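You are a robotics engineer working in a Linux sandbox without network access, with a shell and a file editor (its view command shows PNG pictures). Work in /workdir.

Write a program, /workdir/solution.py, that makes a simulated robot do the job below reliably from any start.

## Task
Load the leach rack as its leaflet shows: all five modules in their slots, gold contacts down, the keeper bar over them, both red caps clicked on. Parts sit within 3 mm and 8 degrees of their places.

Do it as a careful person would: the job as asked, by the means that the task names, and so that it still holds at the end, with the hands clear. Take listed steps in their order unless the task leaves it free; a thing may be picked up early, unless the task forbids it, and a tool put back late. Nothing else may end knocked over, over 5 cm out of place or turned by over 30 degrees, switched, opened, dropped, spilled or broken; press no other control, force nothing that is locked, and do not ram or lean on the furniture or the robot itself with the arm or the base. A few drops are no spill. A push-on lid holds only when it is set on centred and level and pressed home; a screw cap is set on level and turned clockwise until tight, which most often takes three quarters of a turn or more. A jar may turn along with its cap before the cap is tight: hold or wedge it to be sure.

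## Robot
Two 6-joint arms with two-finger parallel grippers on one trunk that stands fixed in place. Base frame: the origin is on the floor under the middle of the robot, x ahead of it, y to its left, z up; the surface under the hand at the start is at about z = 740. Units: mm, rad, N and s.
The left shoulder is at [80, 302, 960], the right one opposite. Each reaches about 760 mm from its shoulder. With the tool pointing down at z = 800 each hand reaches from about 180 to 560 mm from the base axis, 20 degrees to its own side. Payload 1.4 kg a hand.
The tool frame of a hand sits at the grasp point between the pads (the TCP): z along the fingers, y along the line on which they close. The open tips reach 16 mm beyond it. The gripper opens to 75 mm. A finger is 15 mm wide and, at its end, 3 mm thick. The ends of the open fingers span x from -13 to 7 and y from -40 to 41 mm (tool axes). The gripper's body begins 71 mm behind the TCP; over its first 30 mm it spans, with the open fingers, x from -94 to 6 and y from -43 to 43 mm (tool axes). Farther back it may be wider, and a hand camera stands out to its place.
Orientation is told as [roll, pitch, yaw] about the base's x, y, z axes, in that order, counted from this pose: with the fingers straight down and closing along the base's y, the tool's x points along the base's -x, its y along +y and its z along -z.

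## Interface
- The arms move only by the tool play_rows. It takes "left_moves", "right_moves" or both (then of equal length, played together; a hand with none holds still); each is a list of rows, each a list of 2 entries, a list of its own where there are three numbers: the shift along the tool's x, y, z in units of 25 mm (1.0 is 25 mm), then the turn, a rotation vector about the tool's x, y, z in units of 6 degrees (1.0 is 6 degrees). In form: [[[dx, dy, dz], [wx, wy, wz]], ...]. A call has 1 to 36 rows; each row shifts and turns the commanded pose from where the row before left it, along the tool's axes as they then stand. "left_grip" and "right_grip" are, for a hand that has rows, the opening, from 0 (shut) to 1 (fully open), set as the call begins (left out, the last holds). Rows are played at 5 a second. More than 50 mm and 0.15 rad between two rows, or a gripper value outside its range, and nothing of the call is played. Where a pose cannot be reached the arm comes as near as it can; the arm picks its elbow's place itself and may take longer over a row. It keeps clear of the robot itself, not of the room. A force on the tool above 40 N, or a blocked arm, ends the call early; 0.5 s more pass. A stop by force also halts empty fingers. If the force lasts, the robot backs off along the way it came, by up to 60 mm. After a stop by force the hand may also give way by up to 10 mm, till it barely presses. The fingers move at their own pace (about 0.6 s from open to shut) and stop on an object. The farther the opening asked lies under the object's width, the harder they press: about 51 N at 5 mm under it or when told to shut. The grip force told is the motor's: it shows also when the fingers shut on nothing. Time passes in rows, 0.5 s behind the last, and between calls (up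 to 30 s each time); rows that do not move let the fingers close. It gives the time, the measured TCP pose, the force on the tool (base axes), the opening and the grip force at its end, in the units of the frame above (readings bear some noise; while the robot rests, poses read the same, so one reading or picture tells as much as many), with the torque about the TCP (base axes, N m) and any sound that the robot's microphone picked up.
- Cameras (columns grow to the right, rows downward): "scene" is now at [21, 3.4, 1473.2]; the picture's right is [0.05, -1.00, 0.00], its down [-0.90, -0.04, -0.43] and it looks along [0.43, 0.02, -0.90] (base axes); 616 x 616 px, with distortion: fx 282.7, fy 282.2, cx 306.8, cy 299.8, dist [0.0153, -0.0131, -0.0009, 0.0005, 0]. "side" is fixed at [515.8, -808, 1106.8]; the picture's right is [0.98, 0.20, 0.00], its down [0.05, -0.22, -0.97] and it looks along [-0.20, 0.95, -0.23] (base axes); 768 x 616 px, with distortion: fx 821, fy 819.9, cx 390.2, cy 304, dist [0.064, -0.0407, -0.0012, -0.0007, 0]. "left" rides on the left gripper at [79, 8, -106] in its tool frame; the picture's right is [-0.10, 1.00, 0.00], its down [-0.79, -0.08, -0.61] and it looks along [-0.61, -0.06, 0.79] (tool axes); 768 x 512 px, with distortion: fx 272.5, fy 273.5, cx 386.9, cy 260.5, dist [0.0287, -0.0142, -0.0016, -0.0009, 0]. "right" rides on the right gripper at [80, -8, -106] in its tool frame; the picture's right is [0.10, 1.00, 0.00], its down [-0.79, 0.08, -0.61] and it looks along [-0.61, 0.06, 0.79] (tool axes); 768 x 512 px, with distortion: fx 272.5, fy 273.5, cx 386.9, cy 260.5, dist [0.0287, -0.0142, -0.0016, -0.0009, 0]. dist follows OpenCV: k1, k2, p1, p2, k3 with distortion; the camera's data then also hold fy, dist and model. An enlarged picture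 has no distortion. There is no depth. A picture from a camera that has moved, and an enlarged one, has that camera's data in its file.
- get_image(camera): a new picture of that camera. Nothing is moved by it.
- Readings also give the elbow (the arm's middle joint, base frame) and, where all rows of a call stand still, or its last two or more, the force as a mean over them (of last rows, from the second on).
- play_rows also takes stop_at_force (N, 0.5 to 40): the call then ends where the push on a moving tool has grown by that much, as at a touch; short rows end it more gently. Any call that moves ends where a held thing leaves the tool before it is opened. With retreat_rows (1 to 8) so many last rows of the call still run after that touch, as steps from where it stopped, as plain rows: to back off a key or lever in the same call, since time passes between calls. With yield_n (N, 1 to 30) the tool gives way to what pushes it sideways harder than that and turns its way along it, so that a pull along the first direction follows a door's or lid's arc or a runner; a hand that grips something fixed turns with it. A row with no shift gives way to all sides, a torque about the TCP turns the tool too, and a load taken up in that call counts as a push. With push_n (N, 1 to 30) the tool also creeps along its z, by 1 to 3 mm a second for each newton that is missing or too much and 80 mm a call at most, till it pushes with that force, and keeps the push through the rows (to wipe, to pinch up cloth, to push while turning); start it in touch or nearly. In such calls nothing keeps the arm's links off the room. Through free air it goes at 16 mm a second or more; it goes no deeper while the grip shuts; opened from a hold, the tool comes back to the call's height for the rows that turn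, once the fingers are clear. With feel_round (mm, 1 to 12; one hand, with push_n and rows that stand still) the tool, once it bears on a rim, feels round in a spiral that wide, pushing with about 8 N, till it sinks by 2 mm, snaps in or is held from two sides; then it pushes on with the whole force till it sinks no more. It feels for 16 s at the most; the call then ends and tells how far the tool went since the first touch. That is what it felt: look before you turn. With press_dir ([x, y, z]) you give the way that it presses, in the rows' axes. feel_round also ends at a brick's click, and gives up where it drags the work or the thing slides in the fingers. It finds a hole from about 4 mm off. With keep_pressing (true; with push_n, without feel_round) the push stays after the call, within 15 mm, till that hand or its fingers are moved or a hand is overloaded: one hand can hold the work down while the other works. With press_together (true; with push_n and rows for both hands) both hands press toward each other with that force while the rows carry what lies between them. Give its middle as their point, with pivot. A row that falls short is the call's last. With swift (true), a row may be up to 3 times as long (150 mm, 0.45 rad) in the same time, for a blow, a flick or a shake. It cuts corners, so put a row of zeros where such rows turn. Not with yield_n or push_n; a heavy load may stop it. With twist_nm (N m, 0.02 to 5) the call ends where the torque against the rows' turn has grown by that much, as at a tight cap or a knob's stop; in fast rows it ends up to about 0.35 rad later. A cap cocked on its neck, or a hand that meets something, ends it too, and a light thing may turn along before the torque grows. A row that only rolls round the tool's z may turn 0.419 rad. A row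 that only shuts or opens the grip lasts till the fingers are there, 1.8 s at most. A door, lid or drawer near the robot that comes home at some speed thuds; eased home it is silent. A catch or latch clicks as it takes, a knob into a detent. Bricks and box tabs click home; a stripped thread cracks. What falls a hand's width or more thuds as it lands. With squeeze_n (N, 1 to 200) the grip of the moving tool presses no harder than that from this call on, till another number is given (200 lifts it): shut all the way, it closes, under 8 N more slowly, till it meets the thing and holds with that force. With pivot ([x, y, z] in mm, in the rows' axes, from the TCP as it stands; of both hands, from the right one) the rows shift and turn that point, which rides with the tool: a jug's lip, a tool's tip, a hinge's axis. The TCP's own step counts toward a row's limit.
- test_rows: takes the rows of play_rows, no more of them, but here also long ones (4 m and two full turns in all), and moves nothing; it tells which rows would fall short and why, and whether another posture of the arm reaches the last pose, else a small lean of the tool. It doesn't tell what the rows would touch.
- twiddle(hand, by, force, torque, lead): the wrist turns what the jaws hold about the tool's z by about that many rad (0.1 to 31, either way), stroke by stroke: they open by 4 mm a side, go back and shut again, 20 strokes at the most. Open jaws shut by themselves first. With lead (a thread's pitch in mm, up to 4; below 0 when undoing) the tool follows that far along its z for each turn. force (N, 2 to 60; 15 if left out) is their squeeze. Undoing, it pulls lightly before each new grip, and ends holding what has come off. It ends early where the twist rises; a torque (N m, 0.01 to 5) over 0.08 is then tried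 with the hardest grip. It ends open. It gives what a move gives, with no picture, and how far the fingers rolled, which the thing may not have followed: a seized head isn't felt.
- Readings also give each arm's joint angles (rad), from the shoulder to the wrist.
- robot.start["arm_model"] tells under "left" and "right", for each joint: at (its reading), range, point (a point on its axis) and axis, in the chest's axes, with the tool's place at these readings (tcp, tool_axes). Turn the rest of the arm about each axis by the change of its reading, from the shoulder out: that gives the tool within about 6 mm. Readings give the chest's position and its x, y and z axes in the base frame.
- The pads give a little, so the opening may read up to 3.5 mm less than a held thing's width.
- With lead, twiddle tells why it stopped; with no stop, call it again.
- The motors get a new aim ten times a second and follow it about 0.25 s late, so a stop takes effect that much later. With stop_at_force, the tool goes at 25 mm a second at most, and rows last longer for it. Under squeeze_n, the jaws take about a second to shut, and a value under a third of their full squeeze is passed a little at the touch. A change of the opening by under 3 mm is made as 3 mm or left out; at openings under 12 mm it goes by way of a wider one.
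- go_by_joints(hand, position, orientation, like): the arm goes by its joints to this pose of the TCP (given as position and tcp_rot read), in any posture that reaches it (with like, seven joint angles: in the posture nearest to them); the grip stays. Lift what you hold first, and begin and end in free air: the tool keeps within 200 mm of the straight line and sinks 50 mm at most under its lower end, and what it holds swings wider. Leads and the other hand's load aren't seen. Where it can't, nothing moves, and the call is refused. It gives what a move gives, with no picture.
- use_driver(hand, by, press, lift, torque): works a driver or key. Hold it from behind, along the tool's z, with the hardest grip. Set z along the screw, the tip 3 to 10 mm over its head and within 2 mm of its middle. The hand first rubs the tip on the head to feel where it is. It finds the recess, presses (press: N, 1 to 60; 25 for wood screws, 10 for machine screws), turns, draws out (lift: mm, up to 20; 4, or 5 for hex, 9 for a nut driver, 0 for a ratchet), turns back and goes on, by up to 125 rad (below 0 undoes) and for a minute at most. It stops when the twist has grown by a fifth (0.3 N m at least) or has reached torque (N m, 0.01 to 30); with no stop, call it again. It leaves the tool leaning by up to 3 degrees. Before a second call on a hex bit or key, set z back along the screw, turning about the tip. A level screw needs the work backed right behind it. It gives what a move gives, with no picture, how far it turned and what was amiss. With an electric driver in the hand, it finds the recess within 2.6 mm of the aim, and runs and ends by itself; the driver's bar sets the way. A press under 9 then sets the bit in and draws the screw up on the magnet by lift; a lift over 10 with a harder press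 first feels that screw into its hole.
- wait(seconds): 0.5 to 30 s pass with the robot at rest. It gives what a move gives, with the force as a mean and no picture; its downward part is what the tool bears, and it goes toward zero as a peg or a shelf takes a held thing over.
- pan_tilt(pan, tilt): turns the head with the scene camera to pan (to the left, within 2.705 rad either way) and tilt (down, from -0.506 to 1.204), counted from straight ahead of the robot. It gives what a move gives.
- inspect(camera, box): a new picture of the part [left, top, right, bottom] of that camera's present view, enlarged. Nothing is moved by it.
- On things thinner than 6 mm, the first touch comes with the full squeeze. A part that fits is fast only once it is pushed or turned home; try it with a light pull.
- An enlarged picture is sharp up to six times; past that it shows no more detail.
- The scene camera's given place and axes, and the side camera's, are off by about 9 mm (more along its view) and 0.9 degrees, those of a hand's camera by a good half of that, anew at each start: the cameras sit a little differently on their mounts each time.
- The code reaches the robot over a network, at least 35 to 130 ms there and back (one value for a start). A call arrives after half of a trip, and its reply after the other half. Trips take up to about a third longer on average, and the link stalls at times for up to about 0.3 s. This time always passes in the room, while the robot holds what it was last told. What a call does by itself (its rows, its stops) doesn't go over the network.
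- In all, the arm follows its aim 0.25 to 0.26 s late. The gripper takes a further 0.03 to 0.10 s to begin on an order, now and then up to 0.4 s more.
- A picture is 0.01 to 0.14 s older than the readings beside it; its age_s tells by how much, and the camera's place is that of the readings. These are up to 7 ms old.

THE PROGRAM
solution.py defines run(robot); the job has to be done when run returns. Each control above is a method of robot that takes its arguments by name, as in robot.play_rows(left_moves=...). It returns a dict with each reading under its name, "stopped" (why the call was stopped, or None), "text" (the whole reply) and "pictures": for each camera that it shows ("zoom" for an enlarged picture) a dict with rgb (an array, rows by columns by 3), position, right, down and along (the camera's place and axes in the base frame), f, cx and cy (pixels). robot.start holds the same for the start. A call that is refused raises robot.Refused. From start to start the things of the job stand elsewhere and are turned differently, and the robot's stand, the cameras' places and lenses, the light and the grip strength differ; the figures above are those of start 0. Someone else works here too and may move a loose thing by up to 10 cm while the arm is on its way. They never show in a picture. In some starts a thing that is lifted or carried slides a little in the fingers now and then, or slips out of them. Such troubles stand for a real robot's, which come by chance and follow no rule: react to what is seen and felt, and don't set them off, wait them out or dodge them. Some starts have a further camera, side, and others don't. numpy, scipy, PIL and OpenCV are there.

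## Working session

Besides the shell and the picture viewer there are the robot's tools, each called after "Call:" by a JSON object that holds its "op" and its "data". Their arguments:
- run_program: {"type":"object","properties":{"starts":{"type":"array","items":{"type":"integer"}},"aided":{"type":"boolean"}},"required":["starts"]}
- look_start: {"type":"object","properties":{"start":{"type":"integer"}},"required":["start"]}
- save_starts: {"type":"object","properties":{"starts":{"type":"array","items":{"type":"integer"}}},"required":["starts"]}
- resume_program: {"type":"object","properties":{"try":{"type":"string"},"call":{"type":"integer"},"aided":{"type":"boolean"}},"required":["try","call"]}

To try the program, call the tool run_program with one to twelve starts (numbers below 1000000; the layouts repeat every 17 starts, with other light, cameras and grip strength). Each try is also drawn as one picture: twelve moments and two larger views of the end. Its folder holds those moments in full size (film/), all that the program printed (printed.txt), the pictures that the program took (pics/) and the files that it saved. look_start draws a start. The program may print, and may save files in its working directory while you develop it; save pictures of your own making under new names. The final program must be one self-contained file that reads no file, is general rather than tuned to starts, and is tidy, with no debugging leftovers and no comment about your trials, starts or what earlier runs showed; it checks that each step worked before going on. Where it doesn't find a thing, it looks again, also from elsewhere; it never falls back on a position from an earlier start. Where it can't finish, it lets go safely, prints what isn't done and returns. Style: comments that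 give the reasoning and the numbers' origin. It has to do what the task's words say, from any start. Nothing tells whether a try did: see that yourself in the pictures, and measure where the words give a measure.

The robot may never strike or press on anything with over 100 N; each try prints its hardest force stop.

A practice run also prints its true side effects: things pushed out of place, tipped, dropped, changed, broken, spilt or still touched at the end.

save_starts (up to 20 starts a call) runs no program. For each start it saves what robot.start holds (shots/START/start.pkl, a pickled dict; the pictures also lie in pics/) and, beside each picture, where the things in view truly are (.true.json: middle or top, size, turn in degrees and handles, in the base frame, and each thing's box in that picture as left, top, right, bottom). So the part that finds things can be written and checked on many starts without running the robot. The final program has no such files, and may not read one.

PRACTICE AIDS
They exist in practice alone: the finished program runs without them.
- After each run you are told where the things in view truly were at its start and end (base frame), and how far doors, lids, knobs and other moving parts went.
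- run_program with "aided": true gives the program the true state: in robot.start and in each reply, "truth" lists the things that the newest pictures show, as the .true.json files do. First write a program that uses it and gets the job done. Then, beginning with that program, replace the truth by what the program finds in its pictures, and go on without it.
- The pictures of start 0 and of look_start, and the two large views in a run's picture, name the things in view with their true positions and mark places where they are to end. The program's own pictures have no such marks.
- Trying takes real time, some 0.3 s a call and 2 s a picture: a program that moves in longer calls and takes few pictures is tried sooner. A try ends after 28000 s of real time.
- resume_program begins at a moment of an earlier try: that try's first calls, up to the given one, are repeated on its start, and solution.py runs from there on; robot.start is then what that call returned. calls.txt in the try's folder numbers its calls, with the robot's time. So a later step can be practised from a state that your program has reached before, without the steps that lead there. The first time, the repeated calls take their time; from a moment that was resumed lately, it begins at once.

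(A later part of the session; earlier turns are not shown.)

```bash
cd /workdir; cat src/b2_shape.py; cat src/z_dev.py
```

```text
# ---------------------------------------------------------------- shapes, and fitting them to pictures

class Solid:
    """A convex body, given by its corners."""

    def __init__(self, corners):
        self.corners = np.asarray(corners, float)
        hull = ConvexHull(self.corners)
        self.planes = np.unique(hull.equations.round(6), axis=0)
        self.edges = []
        for face, (simplex, neighbours) in enumerate(zip(hull.simplices, hull.neighbors)):
            for k, other in enumerate(neighbours):
                normals = hull.equations[[face, other], :3]
                if other > face and normals[0] @ normals[1] < 0.9999:
                    self.edges.append((*self.corners[np.delete(simplex, k)], normals))
        self.wire = np.vstack([self.corners] + [spaced(a, b, 5) for a, b, _ in self.edges])

    def outline(self, eye, spacing):
        """Points of the silhouette and its directions, such that View.normals point outward."""
        points, directions = [], []
        for a, b, normals in self.edges:
            facing = normals @ (eye - a)
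            if facing[0] * facing[1] < 0:
                line = spaced(a, b, spacing)
                points.append(line)
                directions += [unit(b - a) * np.sign(np.cross(b - a, a - eye) @ normals.sum(0))] * len(line)
        return np.vstack(points), np.array(directions)

    def blocks(self, eye, points, margin, depth=1.0):
        """Whether the body, grown by margin, lies on the rays from the eye to depth times as far as the points."""
        room = margin - self.planes[:, :3] @ eye - self.planes[:, 3]
        rate = (points - eye) @ self.planes[:, :3].T + 1e-9
        enters = np.where(rate < 0, room / rate, 0).max(1)
        leaves = np.where(rate > 0, room / rate, depth).min(1)
        return (enters > 0) & (enters < np.minimum(leaves, depth))

    def distance(self, points):
        """A lower bound of the points' least distance from the body; below zero inside."""
        return (points @ self.planes[:, :3].T + self.planes[:, 3]).max(1).min()


def spaced(a, b, spacing):
    count = int(np.linalg.norm(b - a) / spacing) + 1
    return np.linspace(a, b, 2 * count + 1)[1::2]


def rim(length, width, radius, z=0.0, at=(0, 0)):
    """Corners of a rounded rectangle, counterclockwise."""
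    corners = []
    for k, (sx, sy) in enumerate([(1, 1), (-1, 1), (-1, -1), (1, -1)]):
        for angle in (k + np.linspace(0, 1, 6 if radius else 1)) * np.pi / 2:
            corners.append([at[0] + sx * (length / 2 - radius) + radius * np.cos(angle),
                            at[1] + sy * (width / 2 - radius) + radius * np.sin(angle), z])
    corners = np.array(corners)
    return corners[np.linalg.norm(corners - np.roll(corners, 1, 0), axis=1) > 1e-6]


def block(length, width, low, high, radius=0.0, at=(0, 0)):
    return Solid(np.vstack([rim(length, width, radius, z, at) for z in (low, high)]))


def rod(width, low, high, at=(0, 0)):
    return block(width, width, low, high, width / 2, at)


def curve(corners, spacing):
    """Points and directions along a closed line on a face that looks up; outward if counterclockwise."""
    legs = [(spaced(a, b, spacing), unit(a - b)) for a, b in zip(corners, np.roll(corners, -1, 0))]
    return np.vstack([line for line, _ in legs]), np.vstack([[way] * len(line) for line, way in legs])


class Shape:
    """A thing's bodies, and what tells it from its surroundings in a picture.

    tint makes an image that is higher on the thing than beside it. The thing is fitted by the
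    silhouette of its faces (all bodies unless told) and by the closed curves on its top, sampled
    every spacing mm. It is looked for among patches of that image, each kind given by its level
    and least width. ways is the number of turns about z in which it looks the same.
    """

    def __init__(self, name, solids, tint=None, faces=None, curves=(), spacing=2.5, patches=(), ways=2):
        self.name, self.solids, self.tint, self.curves = name, solids, tint, curves
        self.spacing, self.patches, self.ways, self.round = spacing, patches, ways, ways > 2
        self.faces = solids if faces is None else faces
        self.corners = np.vstack([solid.corners for solid in solids])
        self.wire = np.vstack([solid.wire for solid in solids])
        self.size = np.ptp(self.corners, axis=0)

    def outline(self, view, pose, others):
        """Points of the outline that this view should show, and their directions (the thing's axes)."""
        eye = apply(inverse(pose), view.eye)
        pieces = []
        for face in self.faces:
            points, directions = face.outline(eye, self.spacing)
            free = np.ones(len(points), bool)
            for other in self.faces:
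                if other is not face:
                    free &= ~other.blocks(eye, points, 0.5, depth=3)
            pieces.append((points[free], directions[free]))
        for points, directions in self.curves:
            free = np.ones(len(points), bool)
            for solid in self.solids:
                free &= ~solid.blocks(eye, points + Z * 0.7, 0.5)
            pieces.append((points[free], directions[free]))
        points, directions = (np.vstack(part) for part in zip(*pieces))
        world = apply(pose, points)
        free = view.inside(view.pixels(world), 4)
        for shape, place in [*others, *view.hiding]:
            back = inverse(place)
            for solid in shape.solids:
                free &= ~solid.blocks(apply(back, view.eye), apply(back, world), 0.6)
        return points[free], directions[free]


def clearance(a, pose_a, b, pose_b):
    """About the least distance between two shapes."""
    a_in_b = inverse(pose_b) @ pose_a
    wire_a, wire_b = apply(a_in_b, a.wire), apply(inverse(a_in_b), b.wire)
    return min([solid.distance(wire_a) for solid in b.solids] + [solid.distance(wire_b) for solid in a.solids])


def search(shape, pose, view, others, steps, blur):
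    """Of the poses these steps away, the one whose outline lies best on edges in the view."""
    points, directions = shape.outline(view, pose, others)
    if len(points) < 8:
        return pose
    points, directions = points[::len(points) // 120 + 1], directions[::len(points) // 120 + 1]
    blur = max(blur * view.scale(pose[:3, 3]), 1.0)
    soft = cv2.GaussianBlur(view.tinted(shape.tint), (0, 0), blur)
    normals = view.normals(apply(pose, points), directions @ pose[:3, :3].T)[1]
    moved = Rotation.from_rotvec(steps[:, 3:]).as_matrix() @ points.T + steps[:, :3, None]
    pixels = view.pixels(apply(pose, moved.transpose(0, 2, 1)))
    drop = sample(soft, pixels - normals * blur) - sample(soft, pixels + normals * blur)
    # The root counts many faint edges for more than a few strong ones.
    return nudged(pose, steps[(np.sign(drop) * np.sqrt(np.abs(drop))).mean(1).argmax()])


def grid(**spans):
    """All steps with x, y, z, roll, pitch or yaw = (limit, pitch of the grid)."""
    axes = [np.arange(-round(spans[name][0] / spans[name][1]), round(spans[name][0] / spans[name][1]) + 1)
            * spans[name][1] if name in spans else [0.0] for name in ("x", "y", "z", "roll", "pitch", "yaw")]
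    return np.stack(np.meshgrid(*axes, indexing="ij"), -1).reshape(-1, 6)


def spread(shift, turn):
    """Standard deviations of a pose along (mm) and about (degrees) its own axes."""
    return np.r_[np.broadcast_to(shift, 3), np.broadcast_to(turn, 3) * DEG]


class Fit:
    """A shape's pose from its edges in some views, held to the prior where they tell nothing.

    share is the part of the expected outline that was found in each view, and doubt the standard
    deviations left.
    """

    def __init__(self, shape, prior, prior_doubt, views, others=(), start=None, reaches=(3.0, 1.5, 0.8)):
        self.pose = prior if start is None else start
        for reach in reaches:
            edges = [self.edges(shape, view, others, reach) for view in views]
            for _ in range(4):
                information = np.diag(prior_doubt ** -2.0)
                pull = information @ gap(self.pose, prior)
                self.share = []
                for view, (points, found, normals, strong) in zip(views, edges):
                    world = apply(self.pose, points)
                    pixels, scale = view.pixels(world), view.scale(world)
                    off = ((found - pixels) * normals).sum(1) / scale
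                    rates = np.stack([((view.pixels(world + 0.01 * axis) - pixels) * normals).sum(1)
                                      for axis in self.pose[:3, :3].T], 1) / (0.01 * scale[:, None])
                    rows = np.c_[rates, np.cross(points, rates)]
                    noise = np.hypot(0.15, 0.4 / scale)
                    # Neighbouring points err alike, so a view counts as a dozen readings at most.
                    weight = strong / (1 + (off / np.maximum(noise, reach / 3)) ** 2) ** 2
                    weight *= min(1, 12 / max(len(points), 1)) / noise ** 2
                    # Sheen and shadow shrink or swell a whole outline by some 0.3 mm; that part of
                    # the misfit is taken out, lest it be read as distance.
                    swell = weight / (weight.sum() + 0.3 ** -2)
                    rows, off = rows - swell @ rows, off - swell @ off
                    information += rows.T @ (rows * weight[:, None])
                    pull += rows.T @ (weight * off)
                    self.share.append(np.sum(strong & (np.abs(off) < np.hypot(0.5, 1.7 / scale)))
                                      / max(len(points), 12))
                self.pose = nudged(self.pose, np.linalg.solve(information, pull))
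        self.doubt = np.sqrt(np.diag(np.linalg.inv(information)))

    def edges(self, shape, view, others, reach):
        points, directions = shape.outline(view, self.pose, others)
        pixels, normals = view.normals(apply(self.pose, points), directions @ self.pose[:3, :3].T)
        if not len(points):
            return points, pixels, normals, np.zeros(0, bool)
        image = view.tinted(shape.tint)
        scale = view.scale(self.pose[:3, 3])
        found, _ = steepest_rise(-image, pixels, normals, max(reach * scale, 2.0))
        across = normals * max(0.5 * scale, 1.5)
        drop = sample(image, found - across) - sample(image, found + across)
        return points, found, normals, drop > 1


# Tints are scaled so that a drop of 1 across an edge is well above the grain.
def brightness(rgb):
    grey = rgb.mean(-1)
    return grey / (0.08 * np.percentile(grey, 90))


def darkness(rgb):
    return -brightness(rgb)


def greenness(rgb):
    return (rgb[..., 1] - rgb[..., 2]) / (rgb.mean(-1) + 25) / 0.07


def blueness(rgb):
    return (rgb[..., 2] - rgb[..., 1]) / (rgb.mean(-1) + 25) / 0.06


def redness(rgb):
    return (rgb[..., 0] - rgb[..., 1]) / (rgb.mean(-1) + 25) / 0.15


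# The kit's sizes in mm, measured in the cameras' pictures. Each part's frame has its origin in
# the middle of its underside and x along its length.
PLATE_Z = 756.0     # the top at about 740, plus the board and the rack's plate of 8 mm each
HOLES = [(x, y) for x in (-33, -11, 11, 33) for y in (-48, -16, 16, 48)]
POST_X, SHOULDER_Z, PIN_TIP_Z, SOCKET_Z = 68.0, 31.0, 48.5, 14.0
LONG_SLOTS, SHORT_SLOTS = (-44, 0, 44), (-22, 22)

RACK = Shape("rack",
             [block(156, 152, -8, 0, 8)]
             + [block(12, 13, 0, SOCKET_Z, at=(x, side * y))
                for slots, y in ((LONG_SLOTS, 65), (SHORT_SLOTS, 32)) for x in slots for side in (-1, 1)]
             + [rod(width, 0, top, (side * POST_X, 0))
                for width, top in ((12, SHOULDER_Z), (6, PIN_TIP_Z)) for side in (-1, 1)],
             brightness, faces=[],
             curves=[curve(rim(156, 152, 8), 4)]
             + [curve(rim(8, 8, 4, at=hole)[::-2], 4) for hole in HOLES],
             patches=[(8, 20), (10, 20)])
LONG = Shape("long module", [block(133.3, 3, 0, 30)], greenness, faces=[block(133.3, 1.3, 0, 30)],
             patches=[(2, 0), (3.5, 0)])
SHORT = Shape("short module", [block(67.6, 3, 0, 30)], blueness, faces=[block(67.6, 1.2, 3, 30)], spacing=1.5,
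              patches=[(1.2, 0), (2, 0), (3, 0)])
BAR = Shape("keeper bar", [block(156, 22, 0, 8, 4), block(50, 12, 8, 28, 2)], blueness,
            curves=[curve(rim(7, 7, 3.5, 8, (side * POST_X, 0))[::-1], 2) for side in (-1, 1)],
            patches=[(5, 9), (9, 9)])
CAP = Shape("cap", [Solid(np.vstack([rim(width, width, width / 2, z)
                                     for width, z in ((14.6, 0), (15.6, 1), (15.6, 15), (14, 16))]))],
            redness, spacing=1.5, patches=[(3, 6)], ways=12)
# A cap that has fallen over: on its side with the hole toward -x, or with the hole up.
CAP_MIDDLE = Z * 7.9
CAP_ON_SIDE, CAP_HOLE_UP = (
    Shape("cap", [Solid(apply(frame(CAP_MIDDLE, rot(Y * turn * DEG)), CAP.corners - CAP_MIDDLE))],
          redness, spacing=1.5, ways=ways) for turn, ways in ((90, 1), (180, 12)))
BOARD = Shape("board", [block(270, 540, -8, 0)], darkness, faces=[], curves=[curve(rim(270, 540, 0), 8)])
STAND = Shape("robot's stand", [block(270, 900, 700, 875, at=(35, 0))])     # in the base frame
TABLE = Shape("table", [block(700, 900, -16, -8)])      # in the board's frame, as is the next
# Where things that are not part of the job may be: clothes beside the board, the leaflet's slope behind it.
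MARGINS = Shape("margins", [block(500, 200, -8, 45, at=(0, side * 390)) for side in (-1, 1)]
                + [Solid([[x, y, z] for x, z in ((185, 45), (330, 45), (330, 265)) for y in (-250, 250)])])
HOLDERS = {module: Shape("holders", [block(13, 12, 0, 11, at=(side * (module.size[0] / 2 - 1.7), 0))
                                     for side in (-1, 1)]) for module in (LONG, SHORT)}


@functools.lru_cache(None)
def gripper(opening):
    """Fingers, body, wrist and camera in the tool frame (see FINGER_EDGES and the robot's data)."""
    solids = [block(100, 86, -110, -71, at=(-44, 0)), rod(70, -200, -110, (-44, 0)),
              block(44, 48, -128, -86, at=(82, 0)), block(70, 20, -135, -100, at=(30, 0))]
    # A finger's sections from its end up: z, x of its back, thickness.
    sections = [(15.5, -6, 2.8), (-9, -26, 6.8), (-43, -58, 20), (-71, -84, 25)]
    for finger, piece in itertools.product((-1, 1), (sections[:2], sections[1:])):
        solids.append(Solid([[x, finger * (opening / 2 + y), z] for z, back, thick in piece
                             for x, y in ((7, 0), (7, thick), (back, 0), (back, thick / 2))]))
    return Shape("gripper", solids)


# ---- dev logging
import pickle as _pk, traceback as _tb
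np.set_printoptions(suppress=True, precision=3, linewidth=170)
NOTES = []
SAID = []
def say(*a): SAID.append(' '.join(map(str, a)))
_print = print
def print(*a): say(*a); _print(*a)
def dg(v): return '[' + ' '.join('%.1f' % a for a in np.r_[v[:3], v[3:] / DEG]) + ']'
def note(tag, **kw):
    if 'view' in kw: kw['pose'] = kw.pop('view').pose; kw['pic'] = list(_Rec.log[-1][2]['pictures'].values())[0]
    NOTES.append(dict(tag=tag, call=len(_Rec.log), **kw))
class _Rec:
    log = []
    def __init__(s, r): s._r = r; s.start = r.start; s.Refused = r.Refused; s.truth = r.start.get('truth')
    def __getattr__(s, n):
        f = getattr(s._r, n)
        def g(**kw):
            r = f(**kw); _Rec.log.append((n, kw, dict(r)))
            if r.get('truth'): s.truth = r['truth']
            if r.get('stopped'): print('  [stopped]', len(_Rec.log), n, r['stopped'])
            for l in r.get('text', '').splitlines():
                if l.startswith('heard'): (say if 'snap' in l else print)('  [%d %s]' % (len(_Rec.log), l))
            return r
        return g
_fit = Fit.__init__
def _logged(self, shape, prior, prior_doubt, views, others=(), start=None, **kw):
    _fit(self, shape, prior, prior_doubt, views, others, start, **kw)
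    NOTES.append(dict(tag='fit', call=len(_Rec.log), shape=shape.name, prior=prior, start=start, prior_doubt=prior_doubt, pose=self.pose, share=self.share, doubt=self.doubt,
                      views=[(v.call, v.pose.copy()) for v in views], points=[shape.outline(v, self.pose, others)[0] for v in views]))
Fit.__init__ = _logged
_view = View.__init__
def _v(self, *a): _view(self, *a); self.call = len(_Rec.log)
View.__init__ = _v
np.set_printoptions(legacy='1.25')
_run = run
def run(robot):
    try: _run(_Rec(robot))
    except Exception: print(_tb.format_exc()[-330:])
    open('said.txt', 'w').write('\n'.join(SAID) + '\n')
    _pk.dump(dict(start=robot.start, calls=_Rec.log, notes=NOTES), open('log.pkl', 'wb'))
```

```bash
cd /workdir; cat src/c_arm.py
```

```text
# ---------------------------------------------------------------- arms

JOINTS = [0, 1, 3, 4, 5, 6]     # the third of the seven listed joints is a dummy


class Chain:
    """Kinematics of one arm, from the start's arm_model."""

    def __init__(self, model, chest):
        self.zero = np.array(model["at"])[JOINTS]
        self.low, self.high = np.array(model["range"])[JOINTS].T
        self.low[2] = 0.2       # keeps the elbow from straightening, where the arm's aim is ill defined
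        self.points = apply(chest, np.array(model["point"])[JOINTS])
        self.axes = unit(np.array(model["axis"])[JOINTS]) @ chest[:3, :3].T
        self.tool = chest @ frame(model["tcp"], Rotation.from_matrix(np.array(model["tool_axes"]).T).as_matrix())

    def links(self, q):
        """The tool's pose, and a point on each joint's axis with that axis."""
        pose, points, axes = np.eye(4), [], []
        for point, axis, angle in zip(self.points, self.axes, q - self.zero):
            points.append(pose[:3, :3] @ point + pose[:3, 3])
            axes.append(pose[:3, :3] @ axis)
            turn = rot(axis * angle)
            pose = pose @ frame(point - turn @ point, turn)
        return pose @ self.tool, np.array(points), np.array(axes)

    def pose(self, q):
        return self.links(q)[0]

    def jacobian(self, q):
        pose, points, axes = self.links(q)
        return pose, np.vstack([np.cross(axes, pose[:3, 3] - points).T, axes.T])

    def solve(self, goal, q):
        """Joint angles for that pose by damped steps from q, and the error left in mm."""
        weight = np.array([1, 1, 1, 200, 200, 200.0])
        for _ in range(40):
            pose, jacobian = self.jacobian(q)
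            error = np.r_[goal[:3, 3] - pose[:3, 3], rotvec(goal[:3, :3] @ pose[:3, :3].T)] * weight
            left = np.linalg.norm(error)
            if left < 0.005:
                break
            jacobian *= weight[:, None]
            step = np.linalg.solve(jacobian.T @ jacobian + np.eye(6) * (1 + 5 * left), jacobian.T @ error)
            q = np.clip(q + step * min(1, 0.4 / np.abs(step).max()), self.low, self.high)
        return q, left


# A joint comes to rest this far short of its aim (rad), on the side that it came from.
FRICTION_LAG = np.array([0.005, 0.018, 0.009, 0.009, 0.009, 0.007])
STIFFNESS = np.array([80, 80, 80, 10, 10, 10.0])    # N m per rad, from the joints' give under a push
ROW_MM, ROW_RAD = 40.0, 0.13    # under the limits of a row, 50 mm and 0.15 rad


class Arm:
    """One arm. Poses are true ones: the motors' angles plus offsets found with the hand camera.

    Both arms share out_of_step, the sides whose commanded pose is uncertain, and the sounds heard.
    """

    def __init__(self, robot, side, out_of_step, sounds):
        self.robot, self.side, self.out_of_step, self.sounds = robot, side, out_of_step, sounds
        self.sign = 1 if side == "left" else -1
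        start = robot.start
        chest = frame(start["chest position"], Rotation.from_matrix(np.array(start["chest axes"]).T).as_matrix())
        self.chain = Chain(start["arm_model"][side], chest)
        self.offsets = np.zeros(6)
        self.mount = MOUNTS[side]
        self.lens = View(start["pictures"][side], self.mount)
        self.lag = {1: FRICTION_LAG.copy(), -1: -FRICTION_LAG}      # by the side a joint comes from
        self.take_reading(start)
        self.wanted, self.aim, self.sides = self.motors, self.motors, np.ones(6)
        self.command = self.chain.pose(self.aim)
        self.given_mount = inverse(self.command) @ given_pose(start["pictures"][side])

    def take_reading(self, reply):
        self.reply = reply
        turn = Rotation.from_euler("xyz", reply[self.side + "_tcp_rot"]).as_matrix() @ pointing_down(0, 0)
        read = frame(reply[self.side + "_position"], turn)
        self.motors = self.chain.solve(read, np.array(reply[self.side + "_joint angles"])[JOINTS])[0]
        self.opening = reply[self.side + "_grip_width"]
        for line in reply.get("text", "").splitlines():
            if line.startswith("heard"):
                self.sounds.update(re.findall(r"\w+", line))

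    @property
    def pose(self):
        return self.chain.pose(self.motors + self.offsets)

    @property
    def hand(self):
        return gripper(round(self.opening)), self.pose

    def angles(self, goal):
        """Motor angles that truly put the tool there."""
        q, error = self.chain.solve(goal, self.chain.zero)
        if error > 3:
            q, error = self.chain.solve(goal, self.motors + self.offsets)
        if error > 3:
            raise Trouble(f"the {self.side} arm does not reach {goal[:3, 3].round()}")
        return q - self.offsets

    def play(self, aims, opening=None, **options):
        """Play rows through these motor angles; long legs are cut into rows of allowed length."""
        rows = []
        for aim in aims:
            count = 1
            while True:
                poses = [self.command] + [self.chain.pose(q) for q in np.linspace(self.aim, aim, count + 1)[1:]]
                steps = np.array([gap(a, b) for a, b in zip(poses, poses[1:])])
                excess = max(np.linalg.norm(steps[:, :3], axis=1).max() / ROW_MM,
                             np.linalg.norm(steps[:, 3:], axis=1).max() / ROW_RAD)
                if excess <= 1:
                    break
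                count = int(count * excess) + 1
            rows += [[list(step[:3] / 25), list(step[3:] / (6 * DEG))] for step in steps]
            self.aim, self.command = np.array(aim), poses[-1]
        if opening is not None:
            options[self.side + "_grip"] = opening / FULL_OPENING
        for first in range(0, len(rows), 36):
            self.take_reading(self.robot.play_rows(**{self.side + "_moves": rows[first:first + 36]}, **options))
            if self.reply["stopped"]:
                self.wanted = self.aim = self.motors
                self.command = self.chain.pose(self.aim)
                self.out_of_step.update(("left", "right"))
                return False
        return True

    def get_in_step(self):
        """Rows are steps from the commanded pose, which a stop leaves uncertain in both arms; this sets it anew."""
        if self.side in self.out_of_step:
            turn = Rotation.from_matrix(self.command[:3, :3] @ pointing_down(0, 0).T)
            try:
                self.take_reading(self.robot.go_by_joints(
                    hand=self.side, position=list(self.command[:3, 3]),
                    orientation=list(turn.as_euler("xyz")), like=list(np.insert(self.aim, 2, 0))))
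            except self.robot.Refused:
                return      # the learnt lags take up the few millimetres that are left
            if not self.reply["stopped"]:
                self.out_of_step.remove(self.side)

    def follow(self, path, opening=None, **options):
        """Go through these motor angles, aiming beyond each by the lag that friction will cause."""
        aims, last = [], self.wanted
        for q in path:
            sides = np.where(np.abs(q - last) > 0.002, np.sign(last - q), self.sides)
            if (sides != self.sides).any():
                self.sides = sides
                aims.append(last - self.lags())
            aims.append(q - self.lags())
            last = q
        self.wanted = last
        if not self.play(aims + aims[-1:], opening, **options):
            raise Trouble(f"the {self.side} arm was stopped: {self.reply['stopped']}")

    def lags(self):
        return np.where(self.sides > 0, self.lag[1], self.lag[-1])

    def grip(self, opening, **options):
        self.play([self.aim], opening, **options)

    def line(self, start, shift, count):
        """Motor angles along a straight shift from the angles start, in count legs."""
        pose, path = self.chain.pose(start + self.offsets), [start + self.offsets]
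        for part in np.arange(1, count + 1) / count:
            path.append(self.chain.solve(shifted(pose, shift * part), path[-1])[0])
        return [q - self.offsets for q in path[1:]]

    def slide(self, shift, step=12.0, **options):
        self.follow(self.line(self.wanted, shift, int(np.linalg.norm(shift) / step) + 1), **options)

    def crossing(self, end, height):
        """Motor angles for the way up to that height, across, and down to the angles end."""
        def raised(q):
            rise = height - self.chain.pose(q + self.offsets)[2, 3]
            return [q] + (self.line(q, Z * rise, int(rise / 20) + 1) if rise > 1 else [])

        up, down = raised(self.wanted), raised(end)
        count = int(np.abs(down[-1] - up[-1]).max() / 0.1) + 2
        across = [raised(q)[-1] for q in np.linspace(up[-1], down[-1], count)[1:-1]]
        return up[1:] + across + down[::-1]

    def approach(self, goal, run_up=30.0, height=None, opening=None):
        """Come down on the goal so that every joint arrives on the move and from a known side."""
        end = self.angles(goal)
        lead = self.line(end, Z * run_up, 1)[0] - end
        # Joints that a plain descent hardly turns get a run of their own, early in the descent.
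        extra = np.where(lead < -0.002, -1, 1) * np.maximum(FRICTION_LAG + 0.016 - np.abs(lead), 0)
        top = end + lead + extra
        height = height or self.chain.pose(top + self.offsets)[2, 3]
        self.follow(self.crossing(top, height)
                    + [end + lead * 2 / 3 + extra / 2, end + lead / 3 + extra / 6, end], opening)
        for side in (1, -1):
            self.lag[side] += np.where(self.sides == side, 0.3 * np.clip(self.motors - end, -0.01, 0.01), 0)

    def press(self, force):
        """Aim so far beyond the present pose that the joints' springs push straight down with this force."""
        jacobian = self.chain.jacobian(self.wanted + self.offsets)[1]
        give = -force * jacobian[2] / 1000 / STIFFNESS
        if not self.play([self.wanted - self.lags() + give] * 2):
            raise Trouble(f"the {self.side} arm was stopped: {self.reply['stopped']}")

    def picture(self, points=None):
        """A view from the hand camera, enlarged round these points if any are given."""
        if points is None:
            picture = self.robot.get_image(camera=self.side)["pictures"][self.side]
        else:
            box = zoom_box(self.lens, self.pose @ self.mount, points, 3)
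            picture = self.robot.inspect(camera=self.side, box=box)["pictures"]["zoom"]
        # The arm may have crept since the last reading; the camera's given pose is the later one.
        self.motors = self.chain.solve(given_pose(picture) @ inverse(self.given_mount), self.motors)[0]
        return View(picture, self.pose @ self.mount, [self.hand])


def zoom_box(lens, pose, points, most):
    """A box round the points with the picture's proportions, enlarging so many times at the most."""
    pixels = np.clip(lens.pixels(points, pose), 0, lens.size)
    low, high = pixels.min(0), pixels.max(0)
    size = lens.size * np.clip(((high - low) / lens.size).max(), 1 / most, 1)
    corner = np.clip((low + high - size) / 2, 0, lens.size - size)
    return [int(v) for v in np.r_[corner, corner + size]]


class Head:
    """The scene camera, turned once toward the work and then left still."""

    def __init__(self, robot):
        self.robot = robot
        self.error = np.eye(4)

    def turn_to(self, point):
        toward = point - np.array(self.robot.start["pictures"]["scene"]["position"])
        tilt = np.arctan2(-toward[2], np.hypot(*toward[:2]))
        self.robot.pan_tilt(pan=float(np.arctan2(toward[1], toward[0])), tilt=float(min(tilt, 1.2)))
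        picture = self.robot.get_image(camera="scene")["pictures"]["scene"]
        self.lens = View(picture, given_pose(picture))

    def picture(self, points):
        box = zoom_box(self.lens, self.lens.pose @ self.error, points, 6)
        picture = self.robot.inspect(camera="scene", box=box)["pictures"]["zoom"]
        return View(picture, given_pose(picture) @ self.error)


def square(middle, half):
    return np.asarray(middle) + np.array([[1, 1, 0], [1, -1, 0], [-1, 1, 0], [-1, -1, 0]]) * half
```

```bash
cd /workdir; sed -n 1,345p src/d_job.py
```

```text
# ---------------------------------------------------------------- finding things

def blobs(shape, view, z):
    """Level poses at height z for each patch of the shape's tint that has about its length."""
    image = view.tinted(shape.tint)
    scale = view.scale(view.on_plane(view.size / 2, z))[0]
    poses = []
    for threshold, thinnest in shape.patches:
        mask = cv2.morphologyEx((image > threshold).astype(np.uint8), cv2.MORPH_CLOSE, disc(4 * scale))
        mask = cv2.morphologyEx(mask, cv2.MORPH_OPEN, disc(thinnest * scale))
        for contour in cv2.findContours(mask, cv2.RETR_LIST, cv2.CHAIN_APPROX_NONE)[0]:
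            if len(contour) < shape.size[0] * scale:
                continue
            ground = view.on_plane(contour[:, 0], z + shape.corners[:, 2].mean())
            middle, (length, width), angle = cv2.minAreaRect(ground[:, :2].astype(np.float32))
            if width > length:
                length, width, angle = width, length, angle + 90
            # Seen at a slant, a thing's height adds to both its length and its width.
            extra = 1.3 * shape.size[2] + 6
            if 0.7 * shape.size[0] < length < shape.size[0] + extra and width < shape.size[1] + extra:
                if all(np.hypot(*(pose[:2, 3] - middle)) > 3 for pose in poses):
                    poses.append(level([*middle, z], angle * DEG))
    return poses


def disc(width):
    return cv2.getStructuringElement(cv2.MORPH_ELLIPSE, (int(width) | 1,) * 2)


def settle(shape, pose, view, others, span, doubt):
    """Search within span mm of the pose, coarsely and then finely, and fit the best place."""
    start = pose
    while True:
        step = max(span / 8, 0.8)
        turn = step / shape.size[0] * 2
        turns = {} if shape.round else {"yaw": (min(4 * turn, 0.25), min(turn, 0.06))}
        start = search(shape, start, view, others, grid(x=(span, step), y=(span, step), **turns), step)
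        if step < 1.6:
            return Fit(shape, pose, doubt, [view], others, start)
        span = 2.5 * step


def best_of(fits):
    return max(fits, key=lambda fit: sum(fit.share))


def shows_hole(view, middle, axis):
    """Whether the cap's end face with this middle and axis has the dark hole (6 of its 15 mm)."""
    first = unit(np.cross(axis, view.eye - middle) + 1e-6)
    angles = np.arange(24)[:, None] * np.pi / 12
    ring = np.cos(angles) * first + np.sin(angles) * np.cross(axis, first)
    hole, face = (np.median(sample(view.rgb, view.pixels(middle + radius * ring))[:, 0]) for radius in (1.8, 5.3))
    say('     hole', round(hole), round(face))
    return hole < 0.8 * face


def cap_attitude(believed, pose, views, others):
    """How a cap lies, by its outline and its hole: its shape, its pose, and the outline's share found."""
    doubt = spread([4, 4, 1.5], [0.5, 0.5, 20])
    standing = Fit(CAP, pose, doubt, views, others)
    lying = best_of(Fit(CAP_ON_SIDE, pose @ level([0, 0, 0], turn * DEG), doubt, views, others)
                    for turn in range(-90, 90, 30))
    say('     attitude', np.round(standing.share, 2), np.round(lying.share, 2))
    # Seen along its axis from half above, a lying cap has a standing one's outline; then the belief holds.
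    if np.mean(standing.share) - np.mean(lying.share) > (-0.15 if believed.round else 0.15):
        hole_up = shows_hole(views[0], apply(standing.pose, 2 * CAP_MIDDLE), Z)
        return CAP_HOLE_UP if hole_up else CAP, standing.pose, standing.share[-1]
    middle, axis = apply(lying.pose, CAP_MIDDLE), lying.pose[:3, 0]
    facing = unit(views[-1].eye - middle) @ axis
    flipped = abs(facing) > 0.4 and shows_hole(views[-1], middle + 8 * np.sign(facing) * axis, axis) == (facing > 0)
    return CAP_ON_SIDE, lying.pose @ level([0, 0, 0], np.pi * flipped), lying.share[-1]


# ---------------------------------------------------------------- the job

# The leaflet's steps in their order, as poses in the rack's frame. Within a step the far seat,
# which is the hardest to reach, gets the first choice of the parts.
SEATS = ([(LONG, level([x, 0, 0], 90 * DEG)) for x in LONG_SLOTS[::-1]]
         + [(SHORT, level([x, 0, 0], 90 * DEG)) for x in SHORT_SLOTS[::-1]]
         + [(BAR, level([0, 0, SHOULDER_Z], 0))]
         + [(CAP, level([side * POST_X, 0, SHOULDER_Z + 8], 0)) for side in (1, -1)])
MODULES = len(LONG_SLOTS + SHORT_SLOTS)

# How each thing is handled: the width gripped, the opening to let it go, how far it sinks from
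# first touch, and its grips, the best first. A grip is the height of the fingertips over the
# thing's origin, their distance from its middle, and the opening with which they come down.
Handling = collections.namedtuple("Handling", "width free sink grips")
HANDLING = {LONG: Handling(3, 13, SOCKET_Z, [(16, 0, 28), (16, 20, 28), (16, 40, 28), (16, 0, 15)]),
            SHORT: Handling(3, 13, SOCKET_Z, [(16, 0, 28), (16, 12, 28), (16, 0, 15)]),
            BAR: Handling(12, 28, PIN_TIP_Z - SHOULDER_Z, [(12, 0, 38), (12, 12, 38), (17, 0, 26)]),
            CAP: Handling(15.6, 28, PIN_TIP_Z - SHOULDER_Z - 8,
                          [(5, 0, 36), (5, 0, 27), (9.5, 0, 36), (9.5, 0, 27)]),
            CAP_ON_SIDE: Handling(15.6, 32, 0, [(3.5, 0, 36), (3.5, 0, 27)]),
            CAP_HOLE_UP: Handling(15.6, 32, 0, [(3.5, 0, 36), (3.5, 0, 27)]),
            RACK: Handling(12, 36, 0, [(18, POST_X, 36), (22, POST_X, 28)])}
# At -12 degrees a push on the fingertips hardly loads the wrist. Past -42 the hand camera, and
# past 35 the fingers' backs, come down to the height of the fingertips.
LEANS = (-12, -22, -32, 0, 15, -42, 35)
TIP = np.array([0.5, 0, 15.5])      # the middle of the fingers' ends in the tool frame
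Plan = collections.namedtuple("Plan", "cost arm pose seat grasp opening")
NO_PLAN = Plan(np.inf, *[None] * 5)
STANDING = spread([4, 4, 0.01], [0.01, 0.01, 2])    # the doubt about a rack that can only have slid


def grasp_of(tip, lean, offset):
    """The tool in a part's frame, its camera toward -x, with the lowest corner of the fingers at height tip."""
    turn = pointing_down(0, lean)
    return frame(np.array([-offset, 0, tip + 6.5 * abs(np.sin(lean))]) - turn @ TIP, turn)


def turned(shape, pose):
    """The poses in which the part looks the same."""
    return [pose @ level([0, 0, 0], 2 * np.pi * k / shape.ways) for k in range(shape.ways)]


def between_pads(held):
    """The held pose after the pads have laid the part's y axis along their own."""
    across = held[:3, 1] * np.sign(held[1, 1])
    turn = rot(np.cross(across, Y)) @ held[:3, :3]
    middle = apply(held, Z * 15) * [1, 0, 1]
    return frame(middle - turn @ Z * 15, turn)


def ends_off(shape, place, pose):
    """How far the two ends of a part at this pose lie from those of its place, in the place's axes."""
    ends = np.outer([-1, 1], X) * (0 if shape.round else shape.size[0] / 2)
    return apply(inverse(place) @ pose, ends) - ends


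def holds(arm, shape):
    """Whether the shut fingers have the part between them; the pads give by about 1 mm."""
    return HANDLING[shape].width / 2 - 0.5 < arm.opening < HANDLING[shape].width + 2


def cheapest(plans):
    return min(plans, key=lambda plan: plan.cost, default=NO_PLAN)


class Job:
    def __init__(self, robot):
        self.sounds, out_of_step = collections.Counter(), set()
        self.arms = [Arm(robot, side, out_of_step, self.sounds) for side in ("left", "right")]
        self.head = Head(robot)
        self.rack = self.board = None
        self.loose = []         # (shape, pose) of the parts that lie about
        self.seated = []        # (shape, pose in the rack's frame)
        self.holders = []       # (shape, pose) of the blocks in which the modules stood
        self.failed = []        # tool poses of grips that came to nothing
        self.drawn = 0          # how far the rack has been drawn toward the robot

    # ------------------------------------------------------------ getting to know the place

    @property
    def travel_height(self):
        """A module hangs 33 mm under the TCP, and the bar's handle stands 59 mm over the plate."""
        return (PLATE_Z if self.rack is None else self.rack[2, 3]) + 108

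    def park(self, arm):
        """Beside the board and well over the things there, out of the scene camera's way."""
        goal = frame([290, arm.sign * 440, 960], pointing_down(arm.sign * 20 * DEG, 0))
        if np.linalg.norm(arm.pose[:3, 3] - goal[:3, 3]) > 30:
            arm.follow(arm.crossing(arm.angles(goal), self.travel_height + 20))
        arm.get_in_step()

    def search_rack(self, middle, doubt):
        """The rack's pose by the scene camera, from pictures round this point."""
        for x, y in itertools.product((0, -130, 130), (0, 200, -200)):
            view = self.head.picture(square(middle + [x, y, 0], 220))
            for pose in blobs(RACK, view, middle[2]):
                close = self.head.picture(square(pose[:3, 3], 110))
                fit = best_of(settle(RACK, way, close, self.surroundings(way)[1:1 + len(self.seated)], 10, doubt)
                              for way in (pose, pose @ level([0, 0, 0], 90 * DEG)))
                if fit.share[0] > 0.7:
                    return max(turned(RACK, fit.pose), key=lambda pose: pose[0, 0])
        raise Trouble("the rack is not to be seen")

    def viewpoint(self, arm, point, yaws, leans, distance):
        """The first of these tool poses in reach from which the hand camera has a free view of the point."""
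        for yaw, lean in itertools.product(yaws, leans):
            turn = pointing_down(arm.sign * yaw * DEG, lean * DEG)
            # The view is free from the picture's top down to the fingertips, 33 degrees off the tool's z.
            goal = frame(point - turn @ (arm.mount[:3, 3] + distance * (rot(-Y * 19 * DEG) @ Z)), turn)
            goal[2, 3] = max(goal[2, 3], self.rack[2, 3] + 90)
            if self.strain(arm, goal, FULL_OPENING, []) < np.inf:
                return goal
        return None

    def calibrate(self, ahead):
        """Find the joints' offsets, the cameras' true poses and the rack's, from looks at the rack."""
        for arm in self.arms:
            self.park(arm)
        self.head.error = np.eye(4)
        self.head.turn_to(ahead)
        by_head = self.search_rack(ahead, spread(15, 2))
        # The scene camera errs most along its view, so the table's height is the better guess there.
        spot = self.head.lens.on_plane(self.head.lens.pixels(by_head[:3, 3]), PLATE_Z)[0]
        self.rack = guess = level(spot, yaw_of(by_head))
        sights = []
        for arm in self.arms:
            self.sight_rack(arm, guess, sights)
            self.park(arm)

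        def misfit(x):
            moved = nudged(self.head.lens.pose, x) @ inverse(self.head.lens.pose) @ by_head
            return np.r_[gap(self.rack, moved) / spread([0.2, 0.2, 0.7], [0.3, 0.3, 0.1]),
                         x / spread([10, 10, 20], 1)]

        self.head.error = nudged(np.eye(4), least_squares(misfit, np.zeros(6)).x)
        view = self.head.picture(square(self.rack[:3, 3], 105))
        fit = settle(RACK, self.rack, view, [], 10, STANDING)
        if fit.share[0] < 0.6 or np.hypot(*gap(self.rack, fit.pose)[:2]) > 3:
            raise Trouble("the rack was moved while the hand cameras measured it")
        board = self.rack @ frame(-Z * 8)
        view = self.head.picture(square(board[:3, 3], 330))
        self.board = settle(BOARD, board, view, [], 80, spread([50, 50, 0.1], [0.01, 0.01, 10])).pose

    def sight_rack(self, arm, guess, sights):
        """Look at the rack from postures like those of the work, and adjust after each look."""
        views, before = [], len(sights)
        for yaw, leans, distance in ((0, (-5, -20, -35), 270), (-45, (0, -15, -30, -40), 240),
                                     (-90, (-10, -25, -40), 230), (-75, (-35, -45), 200),
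                                     (-20, (-35, -45), 200), (30, (-15, -30, -40), 230)):
            goal = self.viewpoint(arm, self.rack[:3, 3], [yaw], leans, distance)
            if goal is None:
                continue
            arm.approach(goal, height=self.travel_height + 20, opening=FULL_OPENING)
            view = arm.picture()
            views.append(view)
            if len(views) == 1:
                arm.mount = find_mount(arm.side, views)
                view.pose = arm.pose @ arm.mount
            for rise in (0, -20, 20):
                fit = settle(RACK, shifted(self.rack, Z * rise), view, [], 45, spread(20, 5))
                fit = Fit(RACK, fit.pose, spread(20, 5), [view], reaches=(6, 3, 3, 1.5, 0.8, 0.8))
                if fit.share[0] > 0.8:
                    sights.append((arm, arm.motors, inverse(view.pose) @ fit.pose))
                    self.adjust(guess, sights)
                    break
        if len(sights) - before < 2:
            raise Trouble(f"the {arm.side} hand's camera does not make out the rack")
        arm.mount = find_mount(arm.side, views)
        self.adjust(guess, sights)

    def adjust(self, guess, sights):
        """Set the joints' offsets and the rack's pose so that all sights of it agree."""
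        middles = {arm: arm.angles(frame([400, arm.sign * 150, 820], pointing_down(0, 0))) for arm in self.arms}

        def unpack(x):
            return dict(zip(self.arms, (x[:6], x[6:12]))), level(guess[:3, 3] + x[12:15], yaw_of(guess) + x[15])

        def misfit(x):
            offsets, rack = unpack(x)
            off = [gap(rack, arm.chain.pose(q + offsets[arm]) @ arm.mount @ seen) for arm, q, seen in sights]
            # The offsets may turn the tool by degrees, but they shift it by some millimetres only.
            shifts = [gap(arm.chain.pose(q), arm.chain.pose(q + offsets[arm]))[:3] for arm, q in middles.items()]
            return np.r_[np.ravel(off / spread(0.7, 0.2)), np.ravel(shifts) / 5,
                         x[:12] / 0.06, x[12:] / [15, 15, 10, 0.02]]

        offsets, self.rack = unpack(least_squares(misfit, np.zeros(16), x_scale="jac").x)
        for arm in self.arms:
            arm.offsets = offsets[arm]

    def floor(self, point):
        """The height of what a thing at this place would stand on."""
        for shape, pose in ((RACK, self.rack), (BOARD, self.board)):
            if np.all(np.abs(apply(inverse(pose), point)[:2]) < shape.size[:2] / 2):
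                return pose[2, 3]
        return self.board[2, 3] - 8

    def surroundings(self, rack=None, without=None):
        """All that is known to stand about, as (shape, pose): first the rack, then what it holds."""
        rack = self.rack if rack is None else rack
        things = [(RACK, rack)] + [(shape, rack @ seat) for shape, seat in self.seated]
        return things + [(shape, pose) for shape, pose in self.loose if pose is not without] + self.holders

    def spot_parts(self, view):
        """Add the loose parts that this view shows to those known."""
        fixed = self.surroundings()[:1 + len(self.seated)]
        for shape in (BAR, CAP, LONG, SHORT):
            found = []
            for pose in blobs(shape, view, self.board[2, 3]):
                pose[:3, 3] = view.on_plane(view.pixels(pose[:3, 3]), self.floor(pose[:3, 3]))[0]
                others = fixed + ([(HOLDERS[shape], pose)] if shape in HOLDERS else [])
                tilt = 5 if shape is BAR else 0.5       # the bar may hang over the board's edge
                fit = settle(shape, pose, view, others, 8, spread([8, 8, 0.7], [tilt, tilt, 8]))
                # How a cap lies is told from near by; here any attitude will do.
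                share = max(fit.share[0], cap_attitude(CAP, fit.pose, [view], others)[2] if shape is CAP else 0)
                if share > 0.55 and view.inside(view.pixels(apply(fit.pose, shape.corners))).all():
                    found.append((share, fit.pose))
            for _, pose in sorted(found, key=lambda pair: -pair[0]):
                if all(clearance(shape, pose, *thing) > 0 for thing in self.loose + fixed[1:]):
                    self.loose.append((shape, pose))
                    if shape in HOLDERS and all(np.hypot(*gap(pose, known)[:2]) > 20 for _, known in self.holders):
                        self.holders.append((HOLDERS[shape], pose))

    def views_of_table(self):
        """Pictures of the board, then of the table round it, then the same places from the hands."""
        near = [(0, -180), (0, 180), (0, 0)]
        far = list(itertools.product((-110, 110), (-90, 90, -270, 270)))
        for x, y in near + far:
            yield self.head.picture(square(apply(self.board, [x, y, 0]), 150))
        for x, y in sorted(far, key=lambda tile: (tile[1] > 0, tile[0], tile[1])):
            arm, other = self.arms if y > 0 else self.arms[::-1]
            point = apply(self.board, [x, y, 0])
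            goal = self.viewpoint(arm, point, (0, -45, -90), (-5, -20, -35), 260)
            if goal is not None:
                self.park(other)
                arm.approach(goal, height=self.travel_height + 20, opening=FULL_OPENING)
                yield arm.picture()

    def survey(self, wanted):
        """Look over the whole board, and go on looking while fewer parts are known than wanted lists."""
        self.loose = []
        for number, view in enumerate(self.views_of_table()):
            self.spot_parts(view)
            if number >= 2 and self.knows(wanted):
                break
        say('survey', number, [(shape.name, pose[:3, 3].round()) for shape, pose in self.loose])
        for arm in self.arms:
            self.park(arm)

    def knows(self, wanted):
        have = collections.Counter(shape.name for shape, _ in self.loose)
        return not collections.Counter(shape.name for shape in wanted) - have

    def take_stock(self):
        """With the hands out of the way, see where the rack stands and how many seats are filled."""
        for arm in self.arms:
            self.park(arm)
        view = self.head.picture(square(self.rack[:3, 3] + Z * 20, 105))
        fit = settle(RACK, self.rack, view, self.surroundings()[1:], 10, STANDING)
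        if fit.share[0] > 0.6:
            self.rack = fit.pose
        else:       # someone has given it a new place
            self.rack, self.drawn = self.search_rack(self.rack[:3, 3], STANDING * 3), 0
            view = self.head.picture(square(self.rack[:3, 3] + Z * 20, 105))
        expected = SEATS[:len(self.seated) + 1]
        self.seated = []
        for number, (shape, seat) in enumerate(expected):
            others = [(RACK, self.rack)] + [(kind, self.rack @ at) for kind, at in expected if at is not seat]
            doubt = spread([3, 0.5, 3], [1, 3, 0.5]) if shape in HOLDERS else spread([0.3, 0.3, 3], 0.5)
            fit = Fit(shape, self.rack @ seat, doubt, [view], others)
            rise = ends_off(shape, self.rack @ seat, fit.pose)[:, 2].max()
            if seat is expected[-1][1]: say('  check', len(_Rec.log), shape.name, rise.round(1), np.round(fit.share, 2))
```

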